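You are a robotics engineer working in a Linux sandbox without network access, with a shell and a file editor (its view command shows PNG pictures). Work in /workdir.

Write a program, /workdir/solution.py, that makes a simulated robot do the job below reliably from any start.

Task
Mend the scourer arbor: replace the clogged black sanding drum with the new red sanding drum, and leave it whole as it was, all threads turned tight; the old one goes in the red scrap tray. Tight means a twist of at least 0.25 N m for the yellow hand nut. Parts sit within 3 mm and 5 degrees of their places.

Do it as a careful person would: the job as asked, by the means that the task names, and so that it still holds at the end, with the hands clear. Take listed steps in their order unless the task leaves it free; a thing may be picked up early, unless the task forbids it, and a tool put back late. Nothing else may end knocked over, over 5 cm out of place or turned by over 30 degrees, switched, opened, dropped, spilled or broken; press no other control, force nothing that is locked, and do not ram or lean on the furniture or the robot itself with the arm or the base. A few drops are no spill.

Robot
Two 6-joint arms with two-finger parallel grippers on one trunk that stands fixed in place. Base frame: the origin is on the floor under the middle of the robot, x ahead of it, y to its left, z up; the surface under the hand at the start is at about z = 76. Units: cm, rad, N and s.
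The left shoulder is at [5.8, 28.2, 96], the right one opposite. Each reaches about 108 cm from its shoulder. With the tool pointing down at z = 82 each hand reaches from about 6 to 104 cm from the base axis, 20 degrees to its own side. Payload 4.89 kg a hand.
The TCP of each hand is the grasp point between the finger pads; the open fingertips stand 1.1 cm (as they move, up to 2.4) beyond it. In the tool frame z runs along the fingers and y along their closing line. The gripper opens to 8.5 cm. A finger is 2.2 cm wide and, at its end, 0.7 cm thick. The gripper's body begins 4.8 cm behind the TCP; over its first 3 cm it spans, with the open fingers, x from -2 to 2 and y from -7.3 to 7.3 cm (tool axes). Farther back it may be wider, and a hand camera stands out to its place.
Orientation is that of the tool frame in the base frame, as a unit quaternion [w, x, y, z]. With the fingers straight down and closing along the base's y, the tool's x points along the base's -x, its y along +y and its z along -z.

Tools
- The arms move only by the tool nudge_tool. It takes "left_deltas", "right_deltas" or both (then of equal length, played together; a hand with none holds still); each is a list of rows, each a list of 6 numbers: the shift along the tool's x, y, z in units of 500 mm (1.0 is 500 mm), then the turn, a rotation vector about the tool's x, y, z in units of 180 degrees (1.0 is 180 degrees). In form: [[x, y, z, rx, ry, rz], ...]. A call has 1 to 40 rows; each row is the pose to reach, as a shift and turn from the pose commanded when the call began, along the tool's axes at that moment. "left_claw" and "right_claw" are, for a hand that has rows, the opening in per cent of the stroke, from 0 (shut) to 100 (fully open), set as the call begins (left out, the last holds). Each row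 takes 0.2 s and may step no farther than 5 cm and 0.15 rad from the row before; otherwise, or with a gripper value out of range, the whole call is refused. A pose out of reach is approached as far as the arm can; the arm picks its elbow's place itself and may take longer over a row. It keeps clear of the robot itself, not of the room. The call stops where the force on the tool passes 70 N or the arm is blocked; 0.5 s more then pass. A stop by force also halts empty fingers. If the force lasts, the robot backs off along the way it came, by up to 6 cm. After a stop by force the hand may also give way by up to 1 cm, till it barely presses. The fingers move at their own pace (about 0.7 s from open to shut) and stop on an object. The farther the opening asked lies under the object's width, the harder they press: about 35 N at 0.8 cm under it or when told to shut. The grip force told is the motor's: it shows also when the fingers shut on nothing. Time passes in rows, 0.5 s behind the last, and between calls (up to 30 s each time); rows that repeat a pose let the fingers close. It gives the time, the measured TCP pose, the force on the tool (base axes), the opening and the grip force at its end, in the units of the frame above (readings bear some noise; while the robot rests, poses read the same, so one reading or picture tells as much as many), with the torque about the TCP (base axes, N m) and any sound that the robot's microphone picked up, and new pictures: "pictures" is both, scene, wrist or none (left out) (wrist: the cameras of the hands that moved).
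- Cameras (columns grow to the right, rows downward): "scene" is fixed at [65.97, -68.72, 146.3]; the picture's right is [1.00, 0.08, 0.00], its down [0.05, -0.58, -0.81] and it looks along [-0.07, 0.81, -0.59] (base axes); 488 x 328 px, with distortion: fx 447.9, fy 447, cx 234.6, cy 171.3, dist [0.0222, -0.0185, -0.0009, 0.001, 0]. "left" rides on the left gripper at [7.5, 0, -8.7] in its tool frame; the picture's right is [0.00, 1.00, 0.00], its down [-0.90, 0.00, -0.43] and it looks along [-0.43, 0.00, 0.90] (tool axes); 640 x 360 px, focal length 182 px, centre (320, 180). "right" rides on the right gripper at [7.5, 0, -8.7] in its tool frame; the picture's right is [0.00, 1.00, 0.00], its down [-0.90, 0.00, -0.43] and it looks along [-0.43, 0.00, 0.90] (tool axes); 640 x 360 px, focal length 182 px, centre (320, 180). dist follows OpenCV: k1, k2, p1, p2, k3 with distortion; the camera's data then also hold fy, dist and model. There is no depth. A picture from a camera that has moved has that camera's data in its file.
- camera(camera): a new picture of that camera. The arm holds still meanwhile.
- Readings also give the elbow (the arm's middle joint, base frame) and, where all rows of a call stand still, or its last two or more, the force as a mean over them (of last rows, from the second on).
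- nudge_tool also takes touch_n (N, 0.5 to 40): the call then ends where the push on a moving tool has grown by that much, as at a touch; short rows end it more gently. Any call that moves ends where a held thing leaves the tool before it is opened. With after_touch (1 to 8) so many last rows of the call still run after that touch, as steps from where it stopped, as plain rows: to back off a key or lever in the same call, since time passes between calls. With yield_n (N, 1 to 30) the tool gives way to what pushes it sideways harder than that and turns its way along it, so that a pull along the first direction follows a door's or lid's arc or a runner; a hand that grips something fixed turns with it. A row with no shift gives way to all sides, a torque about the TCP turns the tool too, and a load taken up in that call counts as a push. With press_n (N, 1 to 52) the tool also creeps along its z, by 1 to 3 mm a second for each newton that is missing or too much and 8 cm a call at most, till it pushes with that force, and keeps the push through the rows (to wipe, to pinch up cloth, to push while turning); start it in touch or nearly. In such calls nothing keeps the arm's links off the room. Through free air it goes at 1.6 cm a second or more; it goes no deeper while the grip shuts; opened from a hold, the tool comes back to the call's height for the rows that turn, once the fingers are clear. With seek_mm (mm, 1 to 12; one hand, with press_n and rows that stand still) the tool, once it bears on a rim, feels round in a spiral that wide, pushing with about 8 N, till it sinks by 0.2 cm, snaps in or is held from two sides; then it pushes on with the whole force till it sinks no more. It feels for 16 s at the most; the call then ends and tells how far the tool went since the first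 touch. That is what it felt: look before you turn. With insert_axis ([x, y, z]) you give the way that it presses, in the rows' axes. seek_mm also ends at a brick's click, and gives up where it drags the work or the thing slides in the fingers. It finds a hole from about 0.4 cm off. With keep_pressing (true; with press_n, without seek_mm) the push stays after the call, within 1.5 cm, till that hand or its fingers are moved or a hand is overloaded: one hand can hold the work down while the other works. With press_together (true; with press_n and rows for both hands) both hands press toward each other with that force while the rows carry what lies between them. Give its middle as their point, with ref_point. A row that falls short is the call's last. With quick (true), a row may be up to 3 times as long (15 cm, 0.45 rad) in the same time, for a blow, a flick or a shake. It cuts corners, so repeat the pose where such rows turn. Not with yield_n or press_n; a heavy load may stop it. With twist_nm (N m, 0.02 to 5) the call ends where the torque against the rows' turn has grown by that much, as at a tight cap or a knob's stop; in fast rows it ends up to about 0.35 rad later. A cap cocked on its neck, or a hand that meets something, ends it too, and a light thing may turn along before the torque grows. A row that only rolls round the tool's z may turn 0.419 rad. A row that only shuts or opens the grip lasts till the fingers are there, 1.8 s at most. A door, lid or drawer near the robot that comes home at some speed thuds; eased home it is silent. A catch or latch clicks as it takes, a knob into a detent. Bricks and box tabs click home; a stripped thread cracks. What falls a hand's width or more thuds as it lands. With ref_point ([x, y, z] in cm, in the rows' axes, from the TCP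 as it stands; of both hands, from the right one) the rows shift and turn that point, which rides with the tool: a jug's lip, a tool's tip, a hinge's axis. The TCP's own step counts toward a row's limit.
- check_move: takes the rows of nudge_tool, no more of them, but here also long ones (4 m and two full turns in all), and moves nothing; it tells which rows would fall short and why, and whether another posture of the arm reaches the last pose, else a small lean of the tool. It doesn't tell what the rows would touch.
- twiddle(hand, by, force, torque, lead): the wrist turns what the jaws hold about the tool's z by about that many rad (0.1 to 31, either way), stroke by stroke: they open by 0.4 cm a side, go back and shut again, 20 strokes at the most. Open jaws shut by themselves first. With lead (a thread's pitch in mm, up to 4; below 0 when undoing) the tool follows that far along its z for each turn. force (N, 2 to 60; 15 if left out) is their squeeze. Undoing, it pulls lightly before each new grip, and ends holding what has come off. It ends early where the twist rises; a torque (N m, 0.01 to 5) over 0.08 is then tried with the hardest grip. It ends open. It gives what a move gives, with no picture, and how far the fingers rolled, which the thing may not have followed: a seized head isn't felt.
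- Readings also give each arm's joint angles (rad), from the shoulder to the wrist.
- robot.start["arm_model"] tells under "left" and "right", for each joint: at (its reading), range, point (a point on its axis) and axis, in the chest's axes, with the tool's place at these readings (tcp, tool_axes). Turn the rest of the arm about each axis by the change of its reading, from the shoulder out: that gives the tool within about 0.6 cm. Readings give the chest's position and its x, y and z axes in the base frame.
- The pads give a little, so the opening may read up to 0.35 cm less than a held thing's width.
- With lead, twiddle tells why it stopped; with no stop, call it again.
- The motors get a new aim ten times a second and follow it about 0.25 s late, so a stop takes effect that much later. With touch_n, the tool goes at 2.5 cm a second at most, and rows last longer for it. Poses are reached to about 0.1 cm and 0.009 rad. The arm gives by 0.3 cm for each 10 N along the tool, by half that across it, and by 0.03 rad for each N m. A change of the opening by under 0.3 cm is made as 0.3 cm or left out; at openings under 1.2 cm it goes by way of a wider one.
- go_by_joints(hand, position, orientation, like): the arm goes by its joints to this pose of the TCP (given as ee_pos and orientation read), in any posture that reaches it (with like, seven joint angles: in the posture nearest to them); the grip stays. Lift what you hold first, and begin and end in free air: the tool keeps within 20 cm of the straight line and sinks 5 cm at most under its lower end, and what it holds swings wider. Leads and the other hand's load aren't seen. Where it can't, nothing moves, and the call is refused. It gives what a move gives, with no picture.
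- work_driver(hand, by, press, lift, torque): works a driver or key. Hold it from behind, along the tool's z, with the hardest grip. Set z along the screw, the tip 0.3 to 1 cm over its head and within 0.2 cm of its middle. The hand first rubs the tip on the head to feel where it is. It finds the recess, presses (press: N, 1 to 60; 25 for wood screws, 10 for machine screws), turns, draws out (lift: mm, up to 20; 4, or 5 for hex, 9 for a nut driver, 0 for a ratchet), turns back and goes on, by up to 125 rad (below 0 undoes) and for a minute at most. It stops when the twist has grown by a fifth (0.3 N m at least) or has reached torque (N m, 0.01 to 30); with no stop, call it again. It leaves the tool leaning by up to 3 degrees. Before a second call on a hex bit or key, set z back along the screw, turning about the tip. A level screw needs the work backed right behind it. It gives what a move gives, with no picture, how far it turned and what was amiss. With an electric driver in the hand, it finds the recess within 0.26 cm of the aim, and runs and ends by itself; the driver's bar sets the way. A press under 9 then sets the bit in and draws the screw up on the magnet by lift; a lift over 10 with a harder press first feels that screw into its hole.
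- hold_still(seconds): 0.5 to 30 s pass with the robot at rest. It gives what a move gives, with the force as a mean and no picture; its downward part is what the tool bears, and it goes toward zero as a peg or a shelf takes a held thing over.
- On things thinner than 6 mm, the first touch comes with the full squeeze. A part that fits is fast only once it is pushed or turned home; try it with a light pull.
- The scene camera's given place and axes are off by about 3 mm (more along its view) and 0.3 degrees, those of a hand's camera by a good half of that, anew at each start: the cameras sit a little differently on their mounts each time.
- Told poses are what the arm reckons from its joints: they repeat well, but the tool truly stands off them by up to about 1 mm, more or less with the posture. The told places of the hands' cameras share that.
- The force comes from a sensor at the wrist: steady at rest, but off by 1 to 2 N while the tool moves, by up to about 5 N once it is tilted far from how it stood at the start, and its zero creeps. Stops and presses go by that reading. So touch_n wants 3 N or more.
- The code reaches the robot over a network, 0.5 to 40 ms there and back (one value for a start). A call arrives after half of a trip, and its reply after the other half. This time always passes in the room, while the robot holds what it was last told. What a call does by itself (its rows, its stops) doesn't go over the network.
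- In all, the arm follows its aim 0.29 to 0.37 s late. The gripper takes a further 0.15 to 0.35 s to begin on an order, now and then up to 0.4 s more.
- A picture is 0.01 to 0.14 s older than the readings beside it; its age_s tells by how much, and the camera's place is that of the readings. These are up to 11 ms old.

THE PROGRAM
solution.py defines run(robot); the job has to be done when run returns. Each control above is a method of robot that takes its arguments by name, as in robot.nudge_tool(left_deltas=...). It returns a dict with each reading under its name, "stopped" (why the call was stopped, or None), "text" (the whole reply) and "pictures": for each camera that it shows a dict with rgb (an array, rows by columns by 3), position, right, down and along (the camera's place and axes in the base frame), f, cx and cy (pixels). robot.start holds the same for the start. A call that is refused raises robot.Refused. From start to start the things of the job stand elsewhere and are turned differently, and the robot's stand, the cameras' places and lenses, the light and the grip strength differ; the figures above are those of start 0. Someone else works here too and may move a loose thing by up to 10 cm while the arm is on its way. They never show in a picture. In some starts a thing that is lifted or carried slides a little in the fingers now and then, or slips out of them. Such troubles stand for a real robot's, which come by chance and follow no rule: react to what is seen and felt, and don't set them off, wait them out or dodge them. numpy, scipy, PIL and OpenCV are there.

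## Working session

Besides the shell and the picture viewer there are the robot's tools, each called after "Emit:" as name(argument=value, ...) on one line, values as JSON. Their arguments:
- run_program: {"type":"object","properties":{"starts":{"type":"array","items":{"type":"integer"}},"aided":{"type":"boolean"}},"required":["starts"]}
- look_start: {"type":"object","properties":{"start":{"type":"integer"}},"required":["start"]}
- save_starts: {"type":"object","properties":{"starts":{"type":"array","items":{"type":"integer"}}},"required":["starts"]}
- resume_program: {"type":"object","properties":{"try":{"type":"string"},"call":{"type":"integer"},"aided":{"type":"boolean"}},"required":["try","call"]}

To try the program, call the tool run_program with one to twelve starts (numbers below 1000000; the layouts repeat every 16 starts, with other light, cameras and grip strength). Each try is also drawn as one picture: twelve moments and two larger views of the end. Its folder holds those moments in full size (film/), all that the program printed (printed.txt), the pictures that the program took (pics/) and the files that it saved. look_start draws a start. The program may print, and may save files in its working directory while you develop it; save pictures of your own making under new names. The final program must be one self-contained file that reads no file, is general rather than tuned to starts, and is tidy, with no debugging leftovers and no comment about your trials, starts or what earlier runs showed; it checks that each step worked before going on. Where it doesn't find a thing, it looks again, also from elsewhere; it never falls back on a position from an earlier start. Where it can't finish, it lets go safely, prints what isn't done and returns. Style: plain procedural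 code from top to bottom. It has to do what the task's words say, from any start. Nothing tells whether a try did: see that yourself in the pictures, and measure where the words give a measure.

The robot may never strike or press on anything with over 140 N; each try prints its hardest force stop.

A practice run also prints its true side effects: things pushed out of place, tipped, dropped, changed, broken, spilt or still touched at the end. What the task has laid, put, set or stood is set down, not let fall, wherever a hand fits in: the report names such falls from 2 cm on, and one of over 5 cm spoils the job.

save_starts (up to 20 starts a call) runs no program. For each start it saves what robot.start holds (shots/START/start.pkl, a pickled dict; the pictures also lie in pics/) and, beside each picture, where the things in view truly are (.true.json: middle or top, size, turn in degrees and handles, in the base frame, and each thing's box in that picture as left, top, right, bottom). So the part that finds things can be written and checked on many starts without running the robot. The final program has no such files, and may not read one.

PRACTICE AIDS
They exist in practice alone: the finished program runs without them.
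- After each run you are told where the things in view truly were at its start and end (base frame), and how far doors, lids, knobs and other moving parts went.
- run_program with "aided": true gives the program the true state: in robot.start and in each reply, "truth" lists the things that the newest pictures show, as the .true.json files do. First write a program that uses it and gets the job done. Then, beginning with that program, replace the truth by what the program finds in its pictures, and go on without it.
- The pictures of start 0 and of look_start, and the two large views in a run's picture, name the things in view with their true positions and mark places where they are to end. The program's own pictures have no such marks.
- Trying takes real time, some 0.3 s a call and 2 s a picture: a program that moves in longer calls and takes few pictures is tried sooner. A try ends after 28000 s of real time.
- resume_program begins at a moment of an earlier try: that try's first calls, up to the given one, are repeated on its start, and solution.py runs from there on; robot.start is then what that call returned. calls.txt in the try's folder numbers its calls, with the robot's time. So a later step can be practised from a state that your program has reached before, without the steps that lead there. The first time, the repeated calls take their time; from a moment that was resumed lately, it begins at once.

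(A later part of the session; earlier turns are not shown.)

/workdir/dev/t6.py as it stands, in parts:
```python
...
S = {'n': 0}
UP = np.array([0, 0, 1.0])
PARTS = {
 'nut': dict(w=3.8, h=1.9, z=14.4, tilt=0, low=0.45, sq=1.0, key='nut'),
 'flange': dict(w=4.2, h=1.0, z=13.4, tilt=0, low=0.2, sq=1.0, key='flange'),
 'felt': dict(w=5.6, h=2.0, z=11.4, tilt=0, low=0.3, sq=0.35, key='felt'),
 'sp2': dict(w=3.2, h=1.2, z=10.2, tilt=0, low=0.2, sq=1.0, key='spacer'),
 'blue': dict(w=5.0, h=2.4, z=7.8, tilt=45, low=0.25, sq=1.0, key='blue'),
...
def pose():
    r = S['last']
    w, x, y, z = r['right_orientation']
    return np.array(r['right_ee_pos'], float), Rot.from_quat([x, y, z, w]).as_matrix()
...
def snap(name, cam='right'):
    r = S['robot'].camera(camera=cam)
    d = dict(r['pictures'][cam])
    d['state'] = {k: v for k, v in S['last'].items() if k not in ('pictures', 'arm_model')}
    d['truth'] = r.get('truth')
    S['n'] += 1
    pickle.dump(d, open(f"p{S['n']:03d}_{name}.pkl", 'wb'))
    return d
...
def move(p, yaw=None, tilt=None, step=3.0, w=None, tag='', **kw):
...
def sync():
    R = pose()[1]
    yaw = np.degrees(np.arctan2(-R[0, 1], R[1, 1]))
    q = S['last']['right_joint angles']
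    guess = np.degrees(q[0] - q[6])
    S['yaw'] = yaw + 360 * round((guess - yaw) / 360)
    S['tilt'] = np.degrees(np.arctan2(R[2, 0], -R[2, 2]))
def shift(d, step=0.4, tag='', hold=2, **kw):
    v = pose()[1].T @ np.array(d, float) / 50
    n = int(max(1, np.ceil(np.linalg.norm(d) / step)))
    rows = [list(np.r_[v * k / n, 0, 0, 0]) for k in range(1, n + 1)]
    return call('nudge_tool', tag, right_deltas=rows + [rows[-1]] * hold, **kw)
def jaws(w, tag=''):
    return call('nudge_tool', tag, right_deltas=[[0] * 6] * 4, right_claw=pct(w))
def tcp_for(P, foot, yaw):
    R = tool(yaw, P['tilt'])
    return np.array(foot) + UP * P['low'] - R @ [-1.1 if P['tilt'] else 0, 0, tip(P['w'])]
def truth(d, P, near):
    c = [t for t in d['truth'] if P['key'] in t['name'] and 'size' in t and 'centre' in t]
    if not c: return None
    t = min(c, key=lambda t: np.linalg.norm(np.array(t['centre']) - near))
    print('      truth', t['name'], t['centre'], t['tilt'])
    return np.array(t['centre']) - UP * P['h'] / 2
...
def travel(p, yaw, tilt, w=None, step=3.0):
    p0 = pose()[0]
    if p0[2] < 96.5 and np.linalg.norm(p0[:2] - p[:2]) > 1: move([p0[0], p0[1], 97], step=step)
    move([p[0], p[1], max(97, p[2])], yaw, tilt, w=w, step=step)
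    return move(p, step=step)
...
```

View /workdir/pics/m.png

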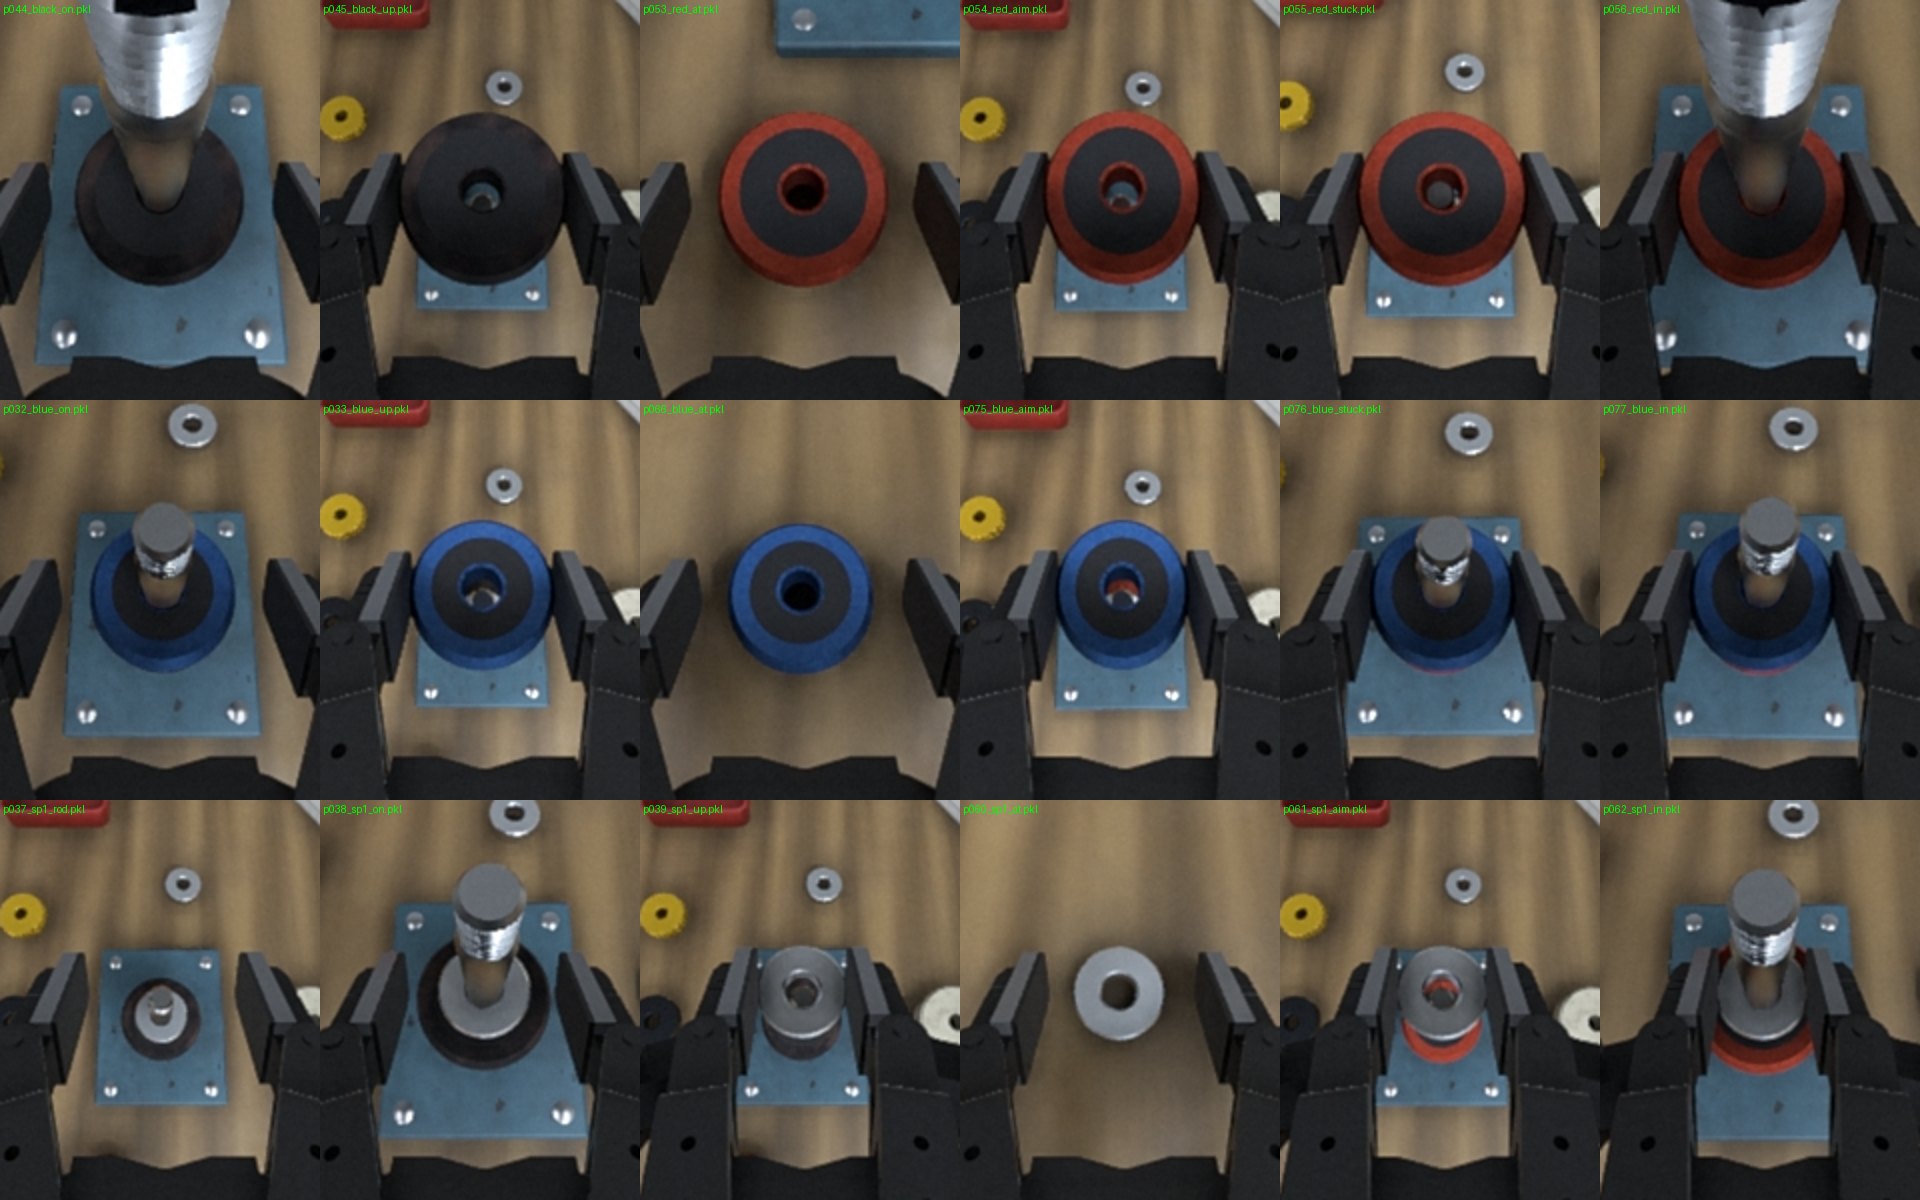

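```bash
cd /workdir; sed '/^def run(robot)/,$d' dev/t6.py > dev/lib1.py; cat > dev/t7.py <<'E'
def run(robot):
    S['robot'] = robot; S['last'] = robot.start
    sync()
    T = {t['name']: np.array(t['centre']) for t in robot.start['truth'] if 'centre' in t}
    foot = T['new red sanding drum'] - UP * 1.5
    P = PARTS['red']; P['low'] = 0.2
    travel(tcp_for(P, foot, -90) + UP * 5, -90, 45, w=7.6)
    for sq in (0.2, 0.3, 0.45, 0.7, 1.0, 0.3, 0.45, 1.0):
        f = truth(snap('hover'), P, foot)
        if f[2] > 76.2 or f[2] < 75: break
        foot = f
        p = tcp_for(P, foot, -90)
        move(p + UP * 4); move(p, step=1)
        jaws(5.6 - sq, f'sq {sq}')
        move(p + UP * 2.5, step=2.5, tag='  up')
        a = truth(snap(f'sq{sq}'), P, foot)
        for k in range(2):
            move(p + [3, 3, 3], step=3); move(p + [0, 0, 1], step=3)
        move(p + UP * 2.5, step=2.5, tag='  up')
        a = truth(snap(f'sq{sq}b'), P, foot)
        print('      in hand', a - pose()[0] + p - foot)
        shift(-UP * 3, step=0.3, touch_n=3)
        jaws(7.6)
        shift(UP * 4, step=2)
E
cat dev/lib1.py dev/t7.py > solution.py
```

```text
(no output)
```

Emit:
run_program(starts=[0,1,14,2], aided=true)

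```text
start 0: the program ran to its end; ended at 152 s after 122 calls; force stops 0; side effects: none; picture: runs/008_start0/film.png
truly, at the start (base frame, cm): new red sanding drum middle [57.1, -12.9, 77.5], turned 39.0 degrees; arbor spacer middle [61.0, -1.0, 83.2], turned -90.0 degrees; blue sanding drum middle [61.0, -1.0, 85.0], turned -90.0 degrees; felt bob middle [61.0, -1.0, 88.4], turned -90.0 degrees; arbor flange middle [61.0, -1.0, 89.9], turned -90.0 degrees; yellow hand nut middle [61.0, -1.0, 91.3], turned -90.0 degrees; clogged black sanding drum middle [61.0, -1.0, 81.1], turned -90.0 degrees; red scrap tray top [51.0, 24.0, 76.4], turned -90.0 degrees; red scrap tray middle [51.0, 24.0, 77.5], turned -90.0 degrees; low carton front flap middle [81.2, -26.0, 81.9], turned to -60.0 degrees (shut 0.0, open 150.0); low carton left flap middle [91.5, -11.5, 91.4], turned to 110.0 degrees (shut 0.0, open 150.0)
truly, at the end (base frame, cm): new red sanding drum middle [57.1, -13.0, 77.5], turned 43.0 degrees; arbor spacer middle [61.0, -1.0, 83.2], turned -90.0 degrees; blue sanding drum middle [61.0, -1.0, 85.0], turned -90.0 degrees; arbor spacer middle [61.0, -1.0, 86.8], turned -90.0 degrees; felt bob middle [61.0, -1.0, 88.4], turned -90.0 degrees; arbor flange middle [61.0, -1.0, 89.9], turned -90.0 degrees; yellow hand nut middle [61.0, -1.0, 91.3], turned -90.0 degrees; clogged black sanding drum middle [61.0, -1.0, 81.1], turned -90.0 degrees; red scrap tray top [51.0, 24.0, 76.4], turned -90.0 degrees; low carton front flap middle [81.2, -26.0, 81.9], turned to -60.0 degrees (shut 0.0, open 150.0); low carton left flap middle [91.5, -11.5, 91.4], turned to 110.0 degrees (shut 0.0, open 150.0); red scrap tray middle [51.0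, 24.0, 77.5], turned -90.0 degrees; low carton middle [91.5, -26.0, 80.7], turned -90.0 degrees; arbor leaflet middle [92.9, 11.3, 89.3], turned -55.0 degrees
truly, parts that move: low carton front flap turns from 0 (shut) to 150 (open) degrees: -60 at the start, -60 to -60 on the way, -60 at the end; low carton left flap turns from 0 (shut) to 150 (open) degrees: 110 at the start, 110 to 110 on the way, 110 at the end
   0.7  -0.71] F=[1.3, 0.6, -1.3] T=[-0.03, 0.13, 0.07] w=5.24 g=9.4  
      truth new red sanding drum [57.0, -12.9, 79.8] 0
  up t=73 p=[ 57.1  -13.7   80.87] z=[-0.    0.7  -0.71] F=[1.1, 0.4, -1.3] T=[-0.03, 0.11, 0.07] w=5.24 g=9.3  
      truth new red sanding drum [57.1, -13.0, 79.9] 1
      in hand [ 0.    0.06 -0.07]
      truth new red sanding drum [57.1, -13.0, 77.5] 0
sq 1.0 t=84 p=[ 57.07 -13.6   78.45] z=[ 0.    0.7  -0.71] F=[1.45, -0.25, 0.95] T=[-0.04, 0.09, 0.1] w=5.12 g=15.2  
  up t=85 p=[ 57.04 -13.6   80.78] z=[-0.    0.71 -0.7 ] F=[1.6, 0.6, -1.9] T=[0.01, 0.18, 0.12] w=5.12 g=15.1  
      truth new red sanding drum [57.0, -12.9, 79.8] 1
  up t=91 p=[ 57.09 -13.67  80.86] z=[ 0.01  0.71 -0.71] F=[1.8, 0.3, -1.2] T=[-0.02, 0.17, 0.14] w=5.12 g=14.8  
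      truth new red sanding drum [57.1, -13.0, 79.9] 0
      in hand [ 0.01  0.03 -0.06]
      truth new red sanding drum [57.1, -13.0, 77.5] 0
sq 0.3 t=102 p=[ 57.15 -13.64  78.33] z=[ 0.    0.71 -0.7 ] F=[1.48, 0.38, 0.05] T=[-0.05, 0.13, 0.17] w=5.4 g=2.5  
  up t=103 p=[ 57.12 -13.63  80.87] z=[ 0.    0.7  -0.71] F=[1.2, 0.2, -1.8] T=[0.07, 0.14, 0.09] w=5.4 g=2.5  
      truth new red sanding drum [57.1, -13.0, 80.0] 1
  up t=109 p=[ 57.09 -13.64  80.88] z=[-0.    0.7  -0.71] F=[1.5, 0.8, -1.6] T=[-0.02, 0.15, 0.1] w=5.4 g=2.3  
      truth new red sanding drum [57.1, -13.0, 80.1] 1
      in hand [0.01 0.   0.12]
      truth new red sanding drum [57.1, -12.9, 77.5] 0
sq 0.45 t=120 p=[ 57.1  -13.5   78.42] z=[ 0.01  0.71 -0.7 ] F=[1.9, 0.65, 0.06] T=[-0.08, 0.16, 0.16] w=5.36 g=4.8  
  up t=121 p=[ 57.12 -13.49  80.94] z=[-0.01  0.71 -0.71] F=[1.8, 0.3, -1.0] T=[-0.05, 0.18, 0.15] w=5.32 g=3.9  
      truth new red sanding drum [57.1, -12.9, 80.0] 0
  up t=127 p=[ 57.11 -13.57  80.88] z=[-0.    0.71 -0.71] F=[1.9, 0.6, -1.1] T=[-0.03, 0.19, 0.16] w=5.32 g=3.9  
      truth new red sanding drum [57.1, -13.0, 80.0] 0
      in hand [-0.01 -0.07  0.02]
      truth new red sanding drum [57.1, -13.0, 77.5] 0
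sq 1.0 t=139 p=[ 57.08 -13.67  78.44] z=[ 0.    0.71 -0.71] F=[1.42, 0.49, 0.22] T=[-0.07, 0.16, 0.12] w=5.04 g=15.0  
  up t=140 p=[ 57.11 -13.57  80.86] z=[-0.    0.7  -0.71] F=[1.5, 0.3, -1.3] T=[0.01, 0.17, 0.13] w=5.04 g=15.9  
      truth new red sanding drum [57.1, -12.9, 79.9] 1
  up t=146 p=[ 57.06 -13.73  80.89] z=[-0.01  0.71 -0.71] F=[1.5, 0.5, -1.7] T=[0.03, 0.17, 0.13] w=5.04 g=15.5  
      truth new red sanding drum [57.0, -13.0, 80.0] 0
      in hand [-0.06  0.09  0.01]

start 1: the program ran to its end; ended at 153 s after 122 calls; force stops 0; side effects: none; picture: runs/008_start1/film.png
truly, at the start (base frame, cm): new red sanding drum middle [64.6, -15.4, 77.5], turned 142.0 degrees; arbor spacer middle [76.0, 4.0, 83.2], turned -90.0 degrees; blue sanding drum middle [76.0, 4.0, 85.0], turned -90.0 degrees; felt bob middle [76.0, 4.0, 88.4], turned -90.0 degrees; arbor flange middle [76.0, 4.0, 89.9], turned -90.0 degrees; yellow hand nut middle [76.0, 4.0, 91.3], turned -90.0 degrees; clogged black sanding drum middle [76.0, 4.0, 81.1], turned -90.0 degrees; red scrap tray top [66.0, 29.0, 76.4], turned -90.0 degrees; red scrap tray middle [66.0, 29.0, 77.5], turned -90.0 degrees
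truly, at the end (base frame, cm): new red sanding drum middle [64.1, -18.3, 77.5], turned 109.0 degrees; arbor spacer middle [76.0, 4.0, 83.2], turned -90.0 degrees; blue sanding drum middle [76.0, 4.0, 85.0], turned -90.0 degrees; felt bob middle [76.0, 4.0, 88.4], turned -90.0 degrees; arbor flange middle [76.0, 4.0, 89.9], turned -90.0 degrees; yellow hand nut middle [76.0, 4.0, 91.3], turned -90.0 degrees; clogged black sanding drum middle [76.0, 4.0, 81.1], turned -90.0 degrees; red scrap tray top [66.0, 29.0, 76.4], turned -90.0 degrees; low carton front flap middle [96.2, -21.0, 81.9], turned to -60.0 degrees (shut 0.0, open 150.0); red scrap tray middle [66.0, 29.0, 77.5], turned -90.0 degrees; tipped sole middle [60.6, -56.8, 83.4], turned 13.0 degrees; tipped sole middle [69.7, -59.2, 86.7], turned -34.0 degrees; low carton middle [106.5, -21.0, 80.7], turned -90.0 degrees; tipped sole middle [75.0, -62.9, 82.7], turned -53.0 degrees; tipped sole middle [75.3, -63.1, 86.1], turned -75.0 degrees
truly, parts that move: low carton front flap turns from 0 (shut) to 150 (open) degrees: -60 at the start, -60 to -60 on the way, -60 at the end; low carton left flap turns from 0 (shut) to 150 (open) degrees: 110 at the start, 110 to 110 on the way, 110 at the end
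     truth new red sanding drum [64.0, -18.5, 79.8] 0
  up t=74 p=[ 64.   -19.09  80.89] z=[-0.    0.7  -0.71] F=[2.3, -0.9, -0.7] T=[0.14, 0.19, 0.23] w=5.23 g=12.9  
      truth new red sanding drum [64.0, -18.4, 79.9] 0
      in hand [ 0.    0.05 -0.09]
      truth new red sanding drum [64.0, -18.5, 77.5] 0
sq 1.0 t=85 p=[ 64.06 -19.19  78.4 ] z=[ 0.    0.71 -0.71] F=[2.07, -0.96, 1.3] T=[0.05, 0.24, 0.25] w=5.09 g=22.7  
  up t=86 p=[ 64.02 -19.07  80.81] z=[-0.    0.71 -0.71] F=[2.1, -0.8, -0.7] T=[0.12, 0.17, 0.2] w=5.09 g=22.6  
      truth new red sanding drum [64.0, -18.4, 79.9] 1
  up t=92 p=[ 63.96 -19.15  80.93] z=[-0.    0.71 -0.71] F=[2.3, -0.7, -0.7] T=[0.08, 0.2, 0.23] w=5.09 g=22.1  
      truth new red sanding drum [64.0, -18.4, 80.0] 1
      in hand [ 0.04  0.11 -0.03]
      truth new red sanding drum [64.0, -18.4, 77.5] 0
sq 0.3 t=103 p=[ 63.93 -18.98  78.43] z=[-0.    0.71 -0.71] F=[1.88, -1.28, 1.32] T=[0.06, 0.21, 0.24] w=5.57 g=0.1 stopped in row 4 (right hand): the held thing left the tool; the comma 
  up t=104 p=[ 63.96 -19.09  80.84] z=[-0.    0.71 -0.71] F=[2.1, -1.0, -0.7] T=[0.13, 0.18, 0.19] w=5.4 g=4.7  
      truth new red sanding drum [64.0, -18.4, 79.5] 1
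  up t=110 p=[ 63.94 -19.08  80.88] z=[-0.    0.7  -0.71] F=[1.9, -0.7, -0.6] T=[0.1, 0.18, 0.19] w=5.4 g=5.3  
      truth new red sanding drum [64.0, -18.4, 79.5] 1
      in hand [ 0.06  0.04 -0.48]
      truth new red sanding drum [64.0, -18.4, 77.5] 0
sq 0.45 t=121 p=[ 64.01 -19.03  78.47] z=[-0.    0.7  -0.71] F=[1.74, -0.89, 1.17] T=[0.07, 0.2, 0.21] w=5.35 g=5.9  
  up t=122 p=[ 64.   -19.05  80.87] z=[ 0.01  0.71 -0.71] F=[1.7, -0.6, -0.7] T=[0.08, 0.15, 0.16] w=5.35 g=5.7  
      truth new red sanding drum [64.0, -18.4, 79.9] 1
  up t=128 p=[ 64.   -19.04  80.82] z=[-0.    0.71 -0.71] F=[1.9, -0.9, -0.8] T=[0.14, 0.18, 0.17] w=5.35 g=6.0  
      truth new red sanding drum [64.0, -18.4, 79.9] 0
      in hand [ 0.    0.   -0.02]
      truth new red sanding drum [64.1, -18.3, 77.5] 0
sq 1.0 t=140 p=[ 64.07 -18.97  78.4 ] z=[-0.01  0.71 -0.71] F=[1.95, -1.4, 1.54] T=[0.05, 0.19, 0.18] w=5.09 g=20.7  
  up t=141 p=[ 64.09 -18.96  80.86] z=[-0.    0.71 -0.71] F=[1.7, -0.8, -0.5] T=[0.09, 0.15, 0.15] w=5.09 g=20.7  
      truth new red sanding drum [64.1, -18.3, 80.0] 0
  up t=147 p=[ 64.08 -18.95  80.88] z=[-0.    0.71 -0.7 ] F=[1.8, -1.0, -0.9] T=[0.16, 0.15, 0.16] w=5.09 g=20.7  
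      truth new red sanding drum [64.1, -18.3, 80.0] 0
      in hand [0.02 0.01 0.02]

start 14: the program ran to its end; ended at 146 s after 122 calls; force stops 0; side effects: none; picture: runs/008_start14/film.png
truly, at the start (base frame, cm): new red sanding drum middle [44.3, -17.0, 77.5], turned 145.0 degrees; blue sanding drum middle [46.0, -1.0, 85.0], turned -90.0 degrees; felt bob middle [46.0, -1.0, 88.4], turned -90.0 degrees; arbor flange middle [46.0, -1.0, 89.9], turned -90.0 degrees; yellow hand nut middle [46.0, -1.0, 91.3], turned -90.0 degrees; clogged black sanding drum middle [46.0, -1.0, 81.1], turned -90.0 degrees; red scrap tray top [36.0, 24.0, 76.4], turned -90.0 degrees; low carton left flap middle [76.5, -11.5, 91.4], turned to 110.0 degrees (shut 0.0, open 150.0); low carton front flap middle [66.2, -26.0, 81.9], turned to -60.0 degrees (shut 0.0, open 150.0); low carton right flap middle [76.5, -44.5, 86.2], turned to 176.0 degrees (shut 0.0, open 150.0); arbor leaflet middle [74.7, 11.2, 89.3], turned -55.0 degrees; low carton middle [76.5, -26.0, 80.7], turned -90.0 degrees; low carton back flap middle [92.0, -26.0, 89.4], turned to 125.0 degrees (shut 0.0, open 150.0); red scrap tray middle [36.0, 24.0, 77.5], turned -90.0 degrees
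truly, at the end (base frame, cm): new red sanding drum middle [44.3, -16.7, 77.5], turned 133.0 degrees; arbor spacer middle [46.0, -1.0, 83.2], turned -90.0 degrees; blue sanding drum middle [46.0, -1.0, 85.0], turned -90.0 degrees; arbor spacer middle [46.0, -1.0, 86.8], turned -90.0 degrees; felt bob middle [46.0, -1.0, 88.4], turned -90.0 degrees; arbor flange middle [46.0, -1.0, 89.9], turned -90.0 degrees; yellow hand nut middle [46.0, -1.0, 91.3], turned -90.0 degrees; clogged black sanding drum middle [46.0, -1.0, 81.1], turned -90.0 degrees; red scrap tray top [36.0, 24.0, 76.4], turned -90.0 degrees; low carton front flap middle [66.2, -26.0, 81.9], turned to -60.0 degrees (shut 0.0, open 150.0); low carton left flap middle [76.5, -11.5, 91.4], turned to 110.0 degrees (shut 0.0, open 150.0); low carton middle [76.5, -26.0, 80.7], turned -90.0 degrees; arbor leaflet middle [74.7, 11.2, 89.3], turned -55.0 degrees; low carton right flap middle [76.5, -44.5, 86.2], turned to 176.0 degrees (shut 0.0, open 150.0); red scrap tray middle [36.0, 24.0, 77.5], turned -90.0 degrees
truly, parts that move: low carton left flap turns from 0 (shut) to 150 (open) degrees: 110 at the start, 110 to 110 on the way, 110 at the end; low carton front flap turns from 0 (shut) to 150 (open) degrees: -60 at the start, -60 to -60 on the way, -60 at the end; low carton right flap turns from 0 (shut) to 150 (open) degrees: 176 at the start, 176 to 176 on the way, 176 at the end; low carton back flap turns from 0 (shut) to 150 (open) degrees: 125 at the start, 125 to 125 on the way, 125 at the end
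 F=[0.5, 0.8, -0.1] T=[-0.18, 0.05, 0.06] w=5.31 g=10.3  
      truth new red sanding drum [44.5, -17.0, 79.9] 0
      in hand [ 0.1   0.02 -0.07]
      truth new red sanding drum [44.5, -17.0, 77.5] 0
sq 1.0 t=81 p=[ 44.47 -17.68  78.46] z=[ 0.    0.71 -0.71] F=[0.59, 0.6, 2.19] T=[-0.29, 0.11, 0.13] w=5.17 g=15.7  
  up t=82 p=[ 44.49 -17.61  80.84] z=[ 0.    0.71 -0.71] F=[0.7, 0.7, 0.3] T=[-0.22, 0.07, 0.09] w=5.17 g=17.0  
      truth new red sanding drum [44.6, -16.9, 79.9] 0
  up t=88 p=[ 44.53 -17.67  80.87] z=[-0.01  0.71 -0.71] F=[0.6, 0.7, 0.4] T=[-0.22, 0.05, 0.05] w=5.17 g=16.2  
      truth new red sanding drum [44.6, -17.0, 79.9] 1
      in hand [ 0.07  0.03 -0.07]
      truth new red sanding drum [44.5, -17.0, 77.5] 0
sq 0.3 t=99 p=[ 44.5  -17.59  78.35] z=[ 0.    0.71 -0.71] F=[0.57, 0.64, 1.94] T=[-0.29, 0.07, 0.08] w=5.44 g=3.7  
  up t=100 p=[ 44.53 -17.61  80.89] z=[ 0.01  0.71 -0.71] F=[0.7, 0.9, 0.2] T=[-0.22, 0.07, 0.09] w=5.44 g=3.6  
      truth new red sanding drum [44.6, -17.0, 80.0] 0
  up t=106 p=[ 44.5  -17.74  80.81] z=[-0.    0.71 -0.71] F=[0.8, 1.2, 0.9] T=[-0.32, 0.08, 0.09] w=5.44 g=3.4  
      truth new red sanding drum [44.6, -17.1, 79.9] 0
      in hand [ 0.1   0.   -0.01]
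      truth new red sanding drum [44.6, -17.1, 77.5] 0
sq 0.45 t=116 p=[ 44.59 -17.69  78.42] z=[-0.01  0.71 -0.71] F=[0.4, 0.65, 1.89] T=[-0.27, 0.06, 0.09] w=5.4 g=4.6  
  up t=118 p=[ 44.57 -17.82  80.91] z=[ 0.01  0.71 -0.7 ] F=[0.8, 1.2, -0.1] T=[-0.22, 0.07, 0.11] w=5.4 g=5.6  
      truth new red sanding drum [44.6, -17.2, 79.8] 1
  up t=124 p=[ 44.61 -17.71  80.83] z=[-0.    0.71 -0.71] F=[0.1, 1.0, 0.0] T=[-0.22, 0.0, 0.03] w=5.31 g=2.8  
      truth new red sanding drum [44.7, -17.0, 78.9] 0
      in hand [ 0.09  0.07 -1.03]
      truth new red sanding drum [44.6, -17.0, 77.5] 0
sq 1.0 t=134 p=[ 44.57 -17.61  78.47] z=[ 0.01  0.71 -0.71] F=[0.66, 0.59, 2.19] T=[-0.27, 0.01, 0.05] w=5.12 g=13.5  
  up t=135 p=[ 44.63 -17.7   80.81] z=[-0.01  0.71 -0.71] F=[1.0, 1.0, 0.5] T=[-0.27, 0.09, 0.11] w=5.12 g=14.0  
      truth new red sanding drum [44.7, -17.1, 79.9] 1
STOP t=136 p=[ 47.64 -14.54  81.38] z=[-0.01  0.71 -0.71] F=[0.4, 0.7, 1.1] T=[-0.23, 0.03, 0.06] w=4.56 g=0.0 stopped in row 3 (right hand): the held thing left the tool; the comma 
  up t=141 p=[ 44.38 -17.78  80.41] z=[-0.01  0.7  -0.71] F=[1.1, 0.8, 0.2] T=[-0.22, 0.1, 0.13] w=5.08 g=12.3  
      truth new red sanding drum [44.3, -16.7, 78.0] 1
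      in hand [-0.08  0.44 -1.51]

start 2: the program ran to its end; ended at 155 s after 122 calls; force stops 0; side effects: none; picture: runs/008_start2/film.png
truly, at the start (base frame, cm): new red sanding drum middle [72.1, -14.5, 77.5], turned -123.0 degrees; arbor spacer middle [66.0, -1.0, 83.2], turned -90.0 degrees; blue sanding drum middle [66.0, -1.0, 85.0], turned -90.0 degrees; felt bob middle [66.0, -1.0, 88.4], turned -90.0 degrees; arbor flange middle [66.0, -1.0, 89.9], turned -90.0 degrees; yellow hand nut middle [66.0, -1.0, 91.3], turned -90.0 degrees; clogged black sanding drum middle [66.0, -1.0, 81.1], turned -90.0 degrees; red scrap tray top [56.0, 24.0, 76.4], turned -90.0 degrees; red scrap tray middle [56.0, 24.0, 77.5], turned -90.0 degrees
truly, at the end (base frame, cm): new red sanding drum middle [64.8, -20.5, 77.5], turned -105.0 degrees; arbor spacer middle [66.0, -1.0, 83.2], turned -90.0 degrees; blue sanding drum middle [66.0, -1.0, 85.0], turned -90.0 degrees; felt bob middle [66.0, -1.0, 88.4], turned -90.0 degrees; arbor flange middle [66.0, -1.0, 89.9], turned -90.0 degrees; yellow hand nut middle [66.0, -1.0, 91.3], turned -90.0 degrees; clogged black sanding drum middle [66.0, -1.0, 81.1], turned -90.0 degrees; red scrap tray top [56.0, 24.0, 76.4], turned -90.0 degrees; low carton front flap middle [86.2, -26.0, 81.9], turned to -60.0 degrees (shut 0.0, open 150.0); low carton middle [96.5, -26.0, 80.7], turned -90.0 degrees; low carton left flap middle [96.5, -11.5, 91.4], turned to 110.0 degrees (shut 0.0, open 150.0); red scrap tray middle [56.0, 24.0, 77.5], turned -90.0 degrees; low carton right flap middle [96.5, -44.5, 86.2], turned to 176.0 degrees (shut 0.0, open 150.0); tipped sole middle [50.6, -61.8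, 83.4], turned 13.0 degrees
truly, parts that move: low carton front flap turns from 0 (shut) to 150 (open) degrees: -60 at the start, -60 to -60 on the way, -60 at the end; low carton left flap turns from 0 (shut) to 150 (open) degrees: 110 at the start, 110 to 110 on the way, 110 at the end; low carton right flap turns from 0 (shut) to 150 (open) degrees: 176 at the start, 176 to 176 on the way, 176 at the end; low carton back flap turns from 0 (shut) to 150 (open) degrees: 125 at the start, 125 to 125 on the way, 125 at the end
, -0.07] w=5.25 g=10.5  
      truth new red sanding drum [64.8, -20.5, 79.9] 0
  up t=74 p=[ 64.79 -21.21  80.89] z=[-0.    0.71 -0.71] F=[-0.8, -0.9, -3.0] T=[0.33, -0.11, -0.06] w=5.25 g=11.0  
      truth new red sanding drum [64.8, -20.5, 79.9] 0
      in hand [ 0.01  0.07 -0.09]
      truth new red sanding drum [64.8, -20.5, 77.5] 0
sq 1.0 t=85 p=[ 64.79 -21.15  78.45] z=[ 0.    0.71 -0.71] F=[-1.29, -1.16, -0.16] T=[0.33, -0.08, -0.09] w=5.09 g=18.7  
  up t=86 p=[ 64.79 -21.12  80.86] z=[ 0.    0.71 -0.71] F=[-1.1, -0.9, -3.0] T=[0.33, -0.14, -0.08] w=5.09 g=18.9  
      truth new red sanding drum [64.8, -20.4, 79.9] 0
  up t=93 p=[ 64.79 -21.2   80.88] z=[-0.    0.71 -0.71] F=[-1.2, -0.9, -3.1] T=[0.32, -0.14, -0.1] w=5.09 g=18.4  
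      truth new red sanding drum [64.8, -20.5, 79.9] 1
      in hand [ 0.01  0.06 -0.08]
      truth new red sanding drum [64.8, -20.5, 77.5] 0
sq 0.3 t=104 p=[ 64.77 -21.11  78.39] z=[-0.    0.71 -0.71] F=[-1.18, -1.34, -1.74] T=[0.34, -0.19, -0.1] w=5.38 g=2.5  
  up t=105 p=[ 64.83 -21.07  80.87] z=[ 0.    0.71 -0.71] F=[-1.1, -1.0, -2.9] T=[0.32, -0.14, -0.08] w=5.38 g=2.4  
      truth new red sanding drum [64.9, -20.5, 80.0] 0
  up t=111 p=[ 64.75 -21.14  80.89] z=[-0.01  0.71 -0.71] F=[-1.1, -1.1, -3.5] T=[0.39, -0.13, -0.1] w=5.38 g=2.1  
      truth new red sanding drum [64.8, -20.5, 80.0] 0
      in hand [0.05 0.   0.01]
      truth new red sanding drum [64.8, -20.5, 77.5] 0
sq 0.45 t=122 p=[ 64.8  -21.12  78.45] z=[ 0.01  0.71 -0.71] F=[-1.2, -1.24, -1.75] T=[0.32, -0.1, -0.06] w=5.28 g=5.1  
  up t=123 p=[ 64.79 -21.26  80.9 ] z=[-0.    0.71 -0.7 ] F=[-1.0, -0.7, -3.2] T=[0.33, -0.12, -0.09] w=5.28 g=4.4  
      truth new red sanding drum [64.8, -20.6, 79.9] 0
  up t=130 p=[ 64.84 -21.16  80.82] z=[ 0.    0.71 -0.71] F=[-1.1, -0.6, -3.4] T=[0.34, -0.14, -0.08] w=5.28 g=4.8  
      truth new red sanding drum [64.8, -20.6, 79.9] 0
      in hand [-0.04 -0.08 -0.02]
      truth new red sanding drum [64.8, -20.5, 77.5] 0
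sq 1.0 t=141 p=[ 64.77 -21.17  78.38] z=[-0.    0.71 -0.71] F=[-0.67, -1.35, -0.9] T=[0.21, -0.1, -0.04] w=5.09 g=17.8  
  up t=142 p=[ 64.72 -21.07  80.79] z=[-0.    0.71 -0.7 ] F=[-1.0, -0.9, -3.3] T=[0.36, -0.12, -0.07] w=5.09 g=17.1  
      truth new red sanding drum [64.7, -20.4, 79.9] 0
  up t=149 p=[ 64.84 -21.13  80.93] z=[-0.    0.7  -0.71] F=[-0.5, -1.1, -3.5] T=[0.39, -0.07, -0.04] w=5.09 g=17.1  
      truth new red sanding drum [64.8, -20.5, 80.0] 0
      in hand [-0.04 -0.01 -0.03]
```

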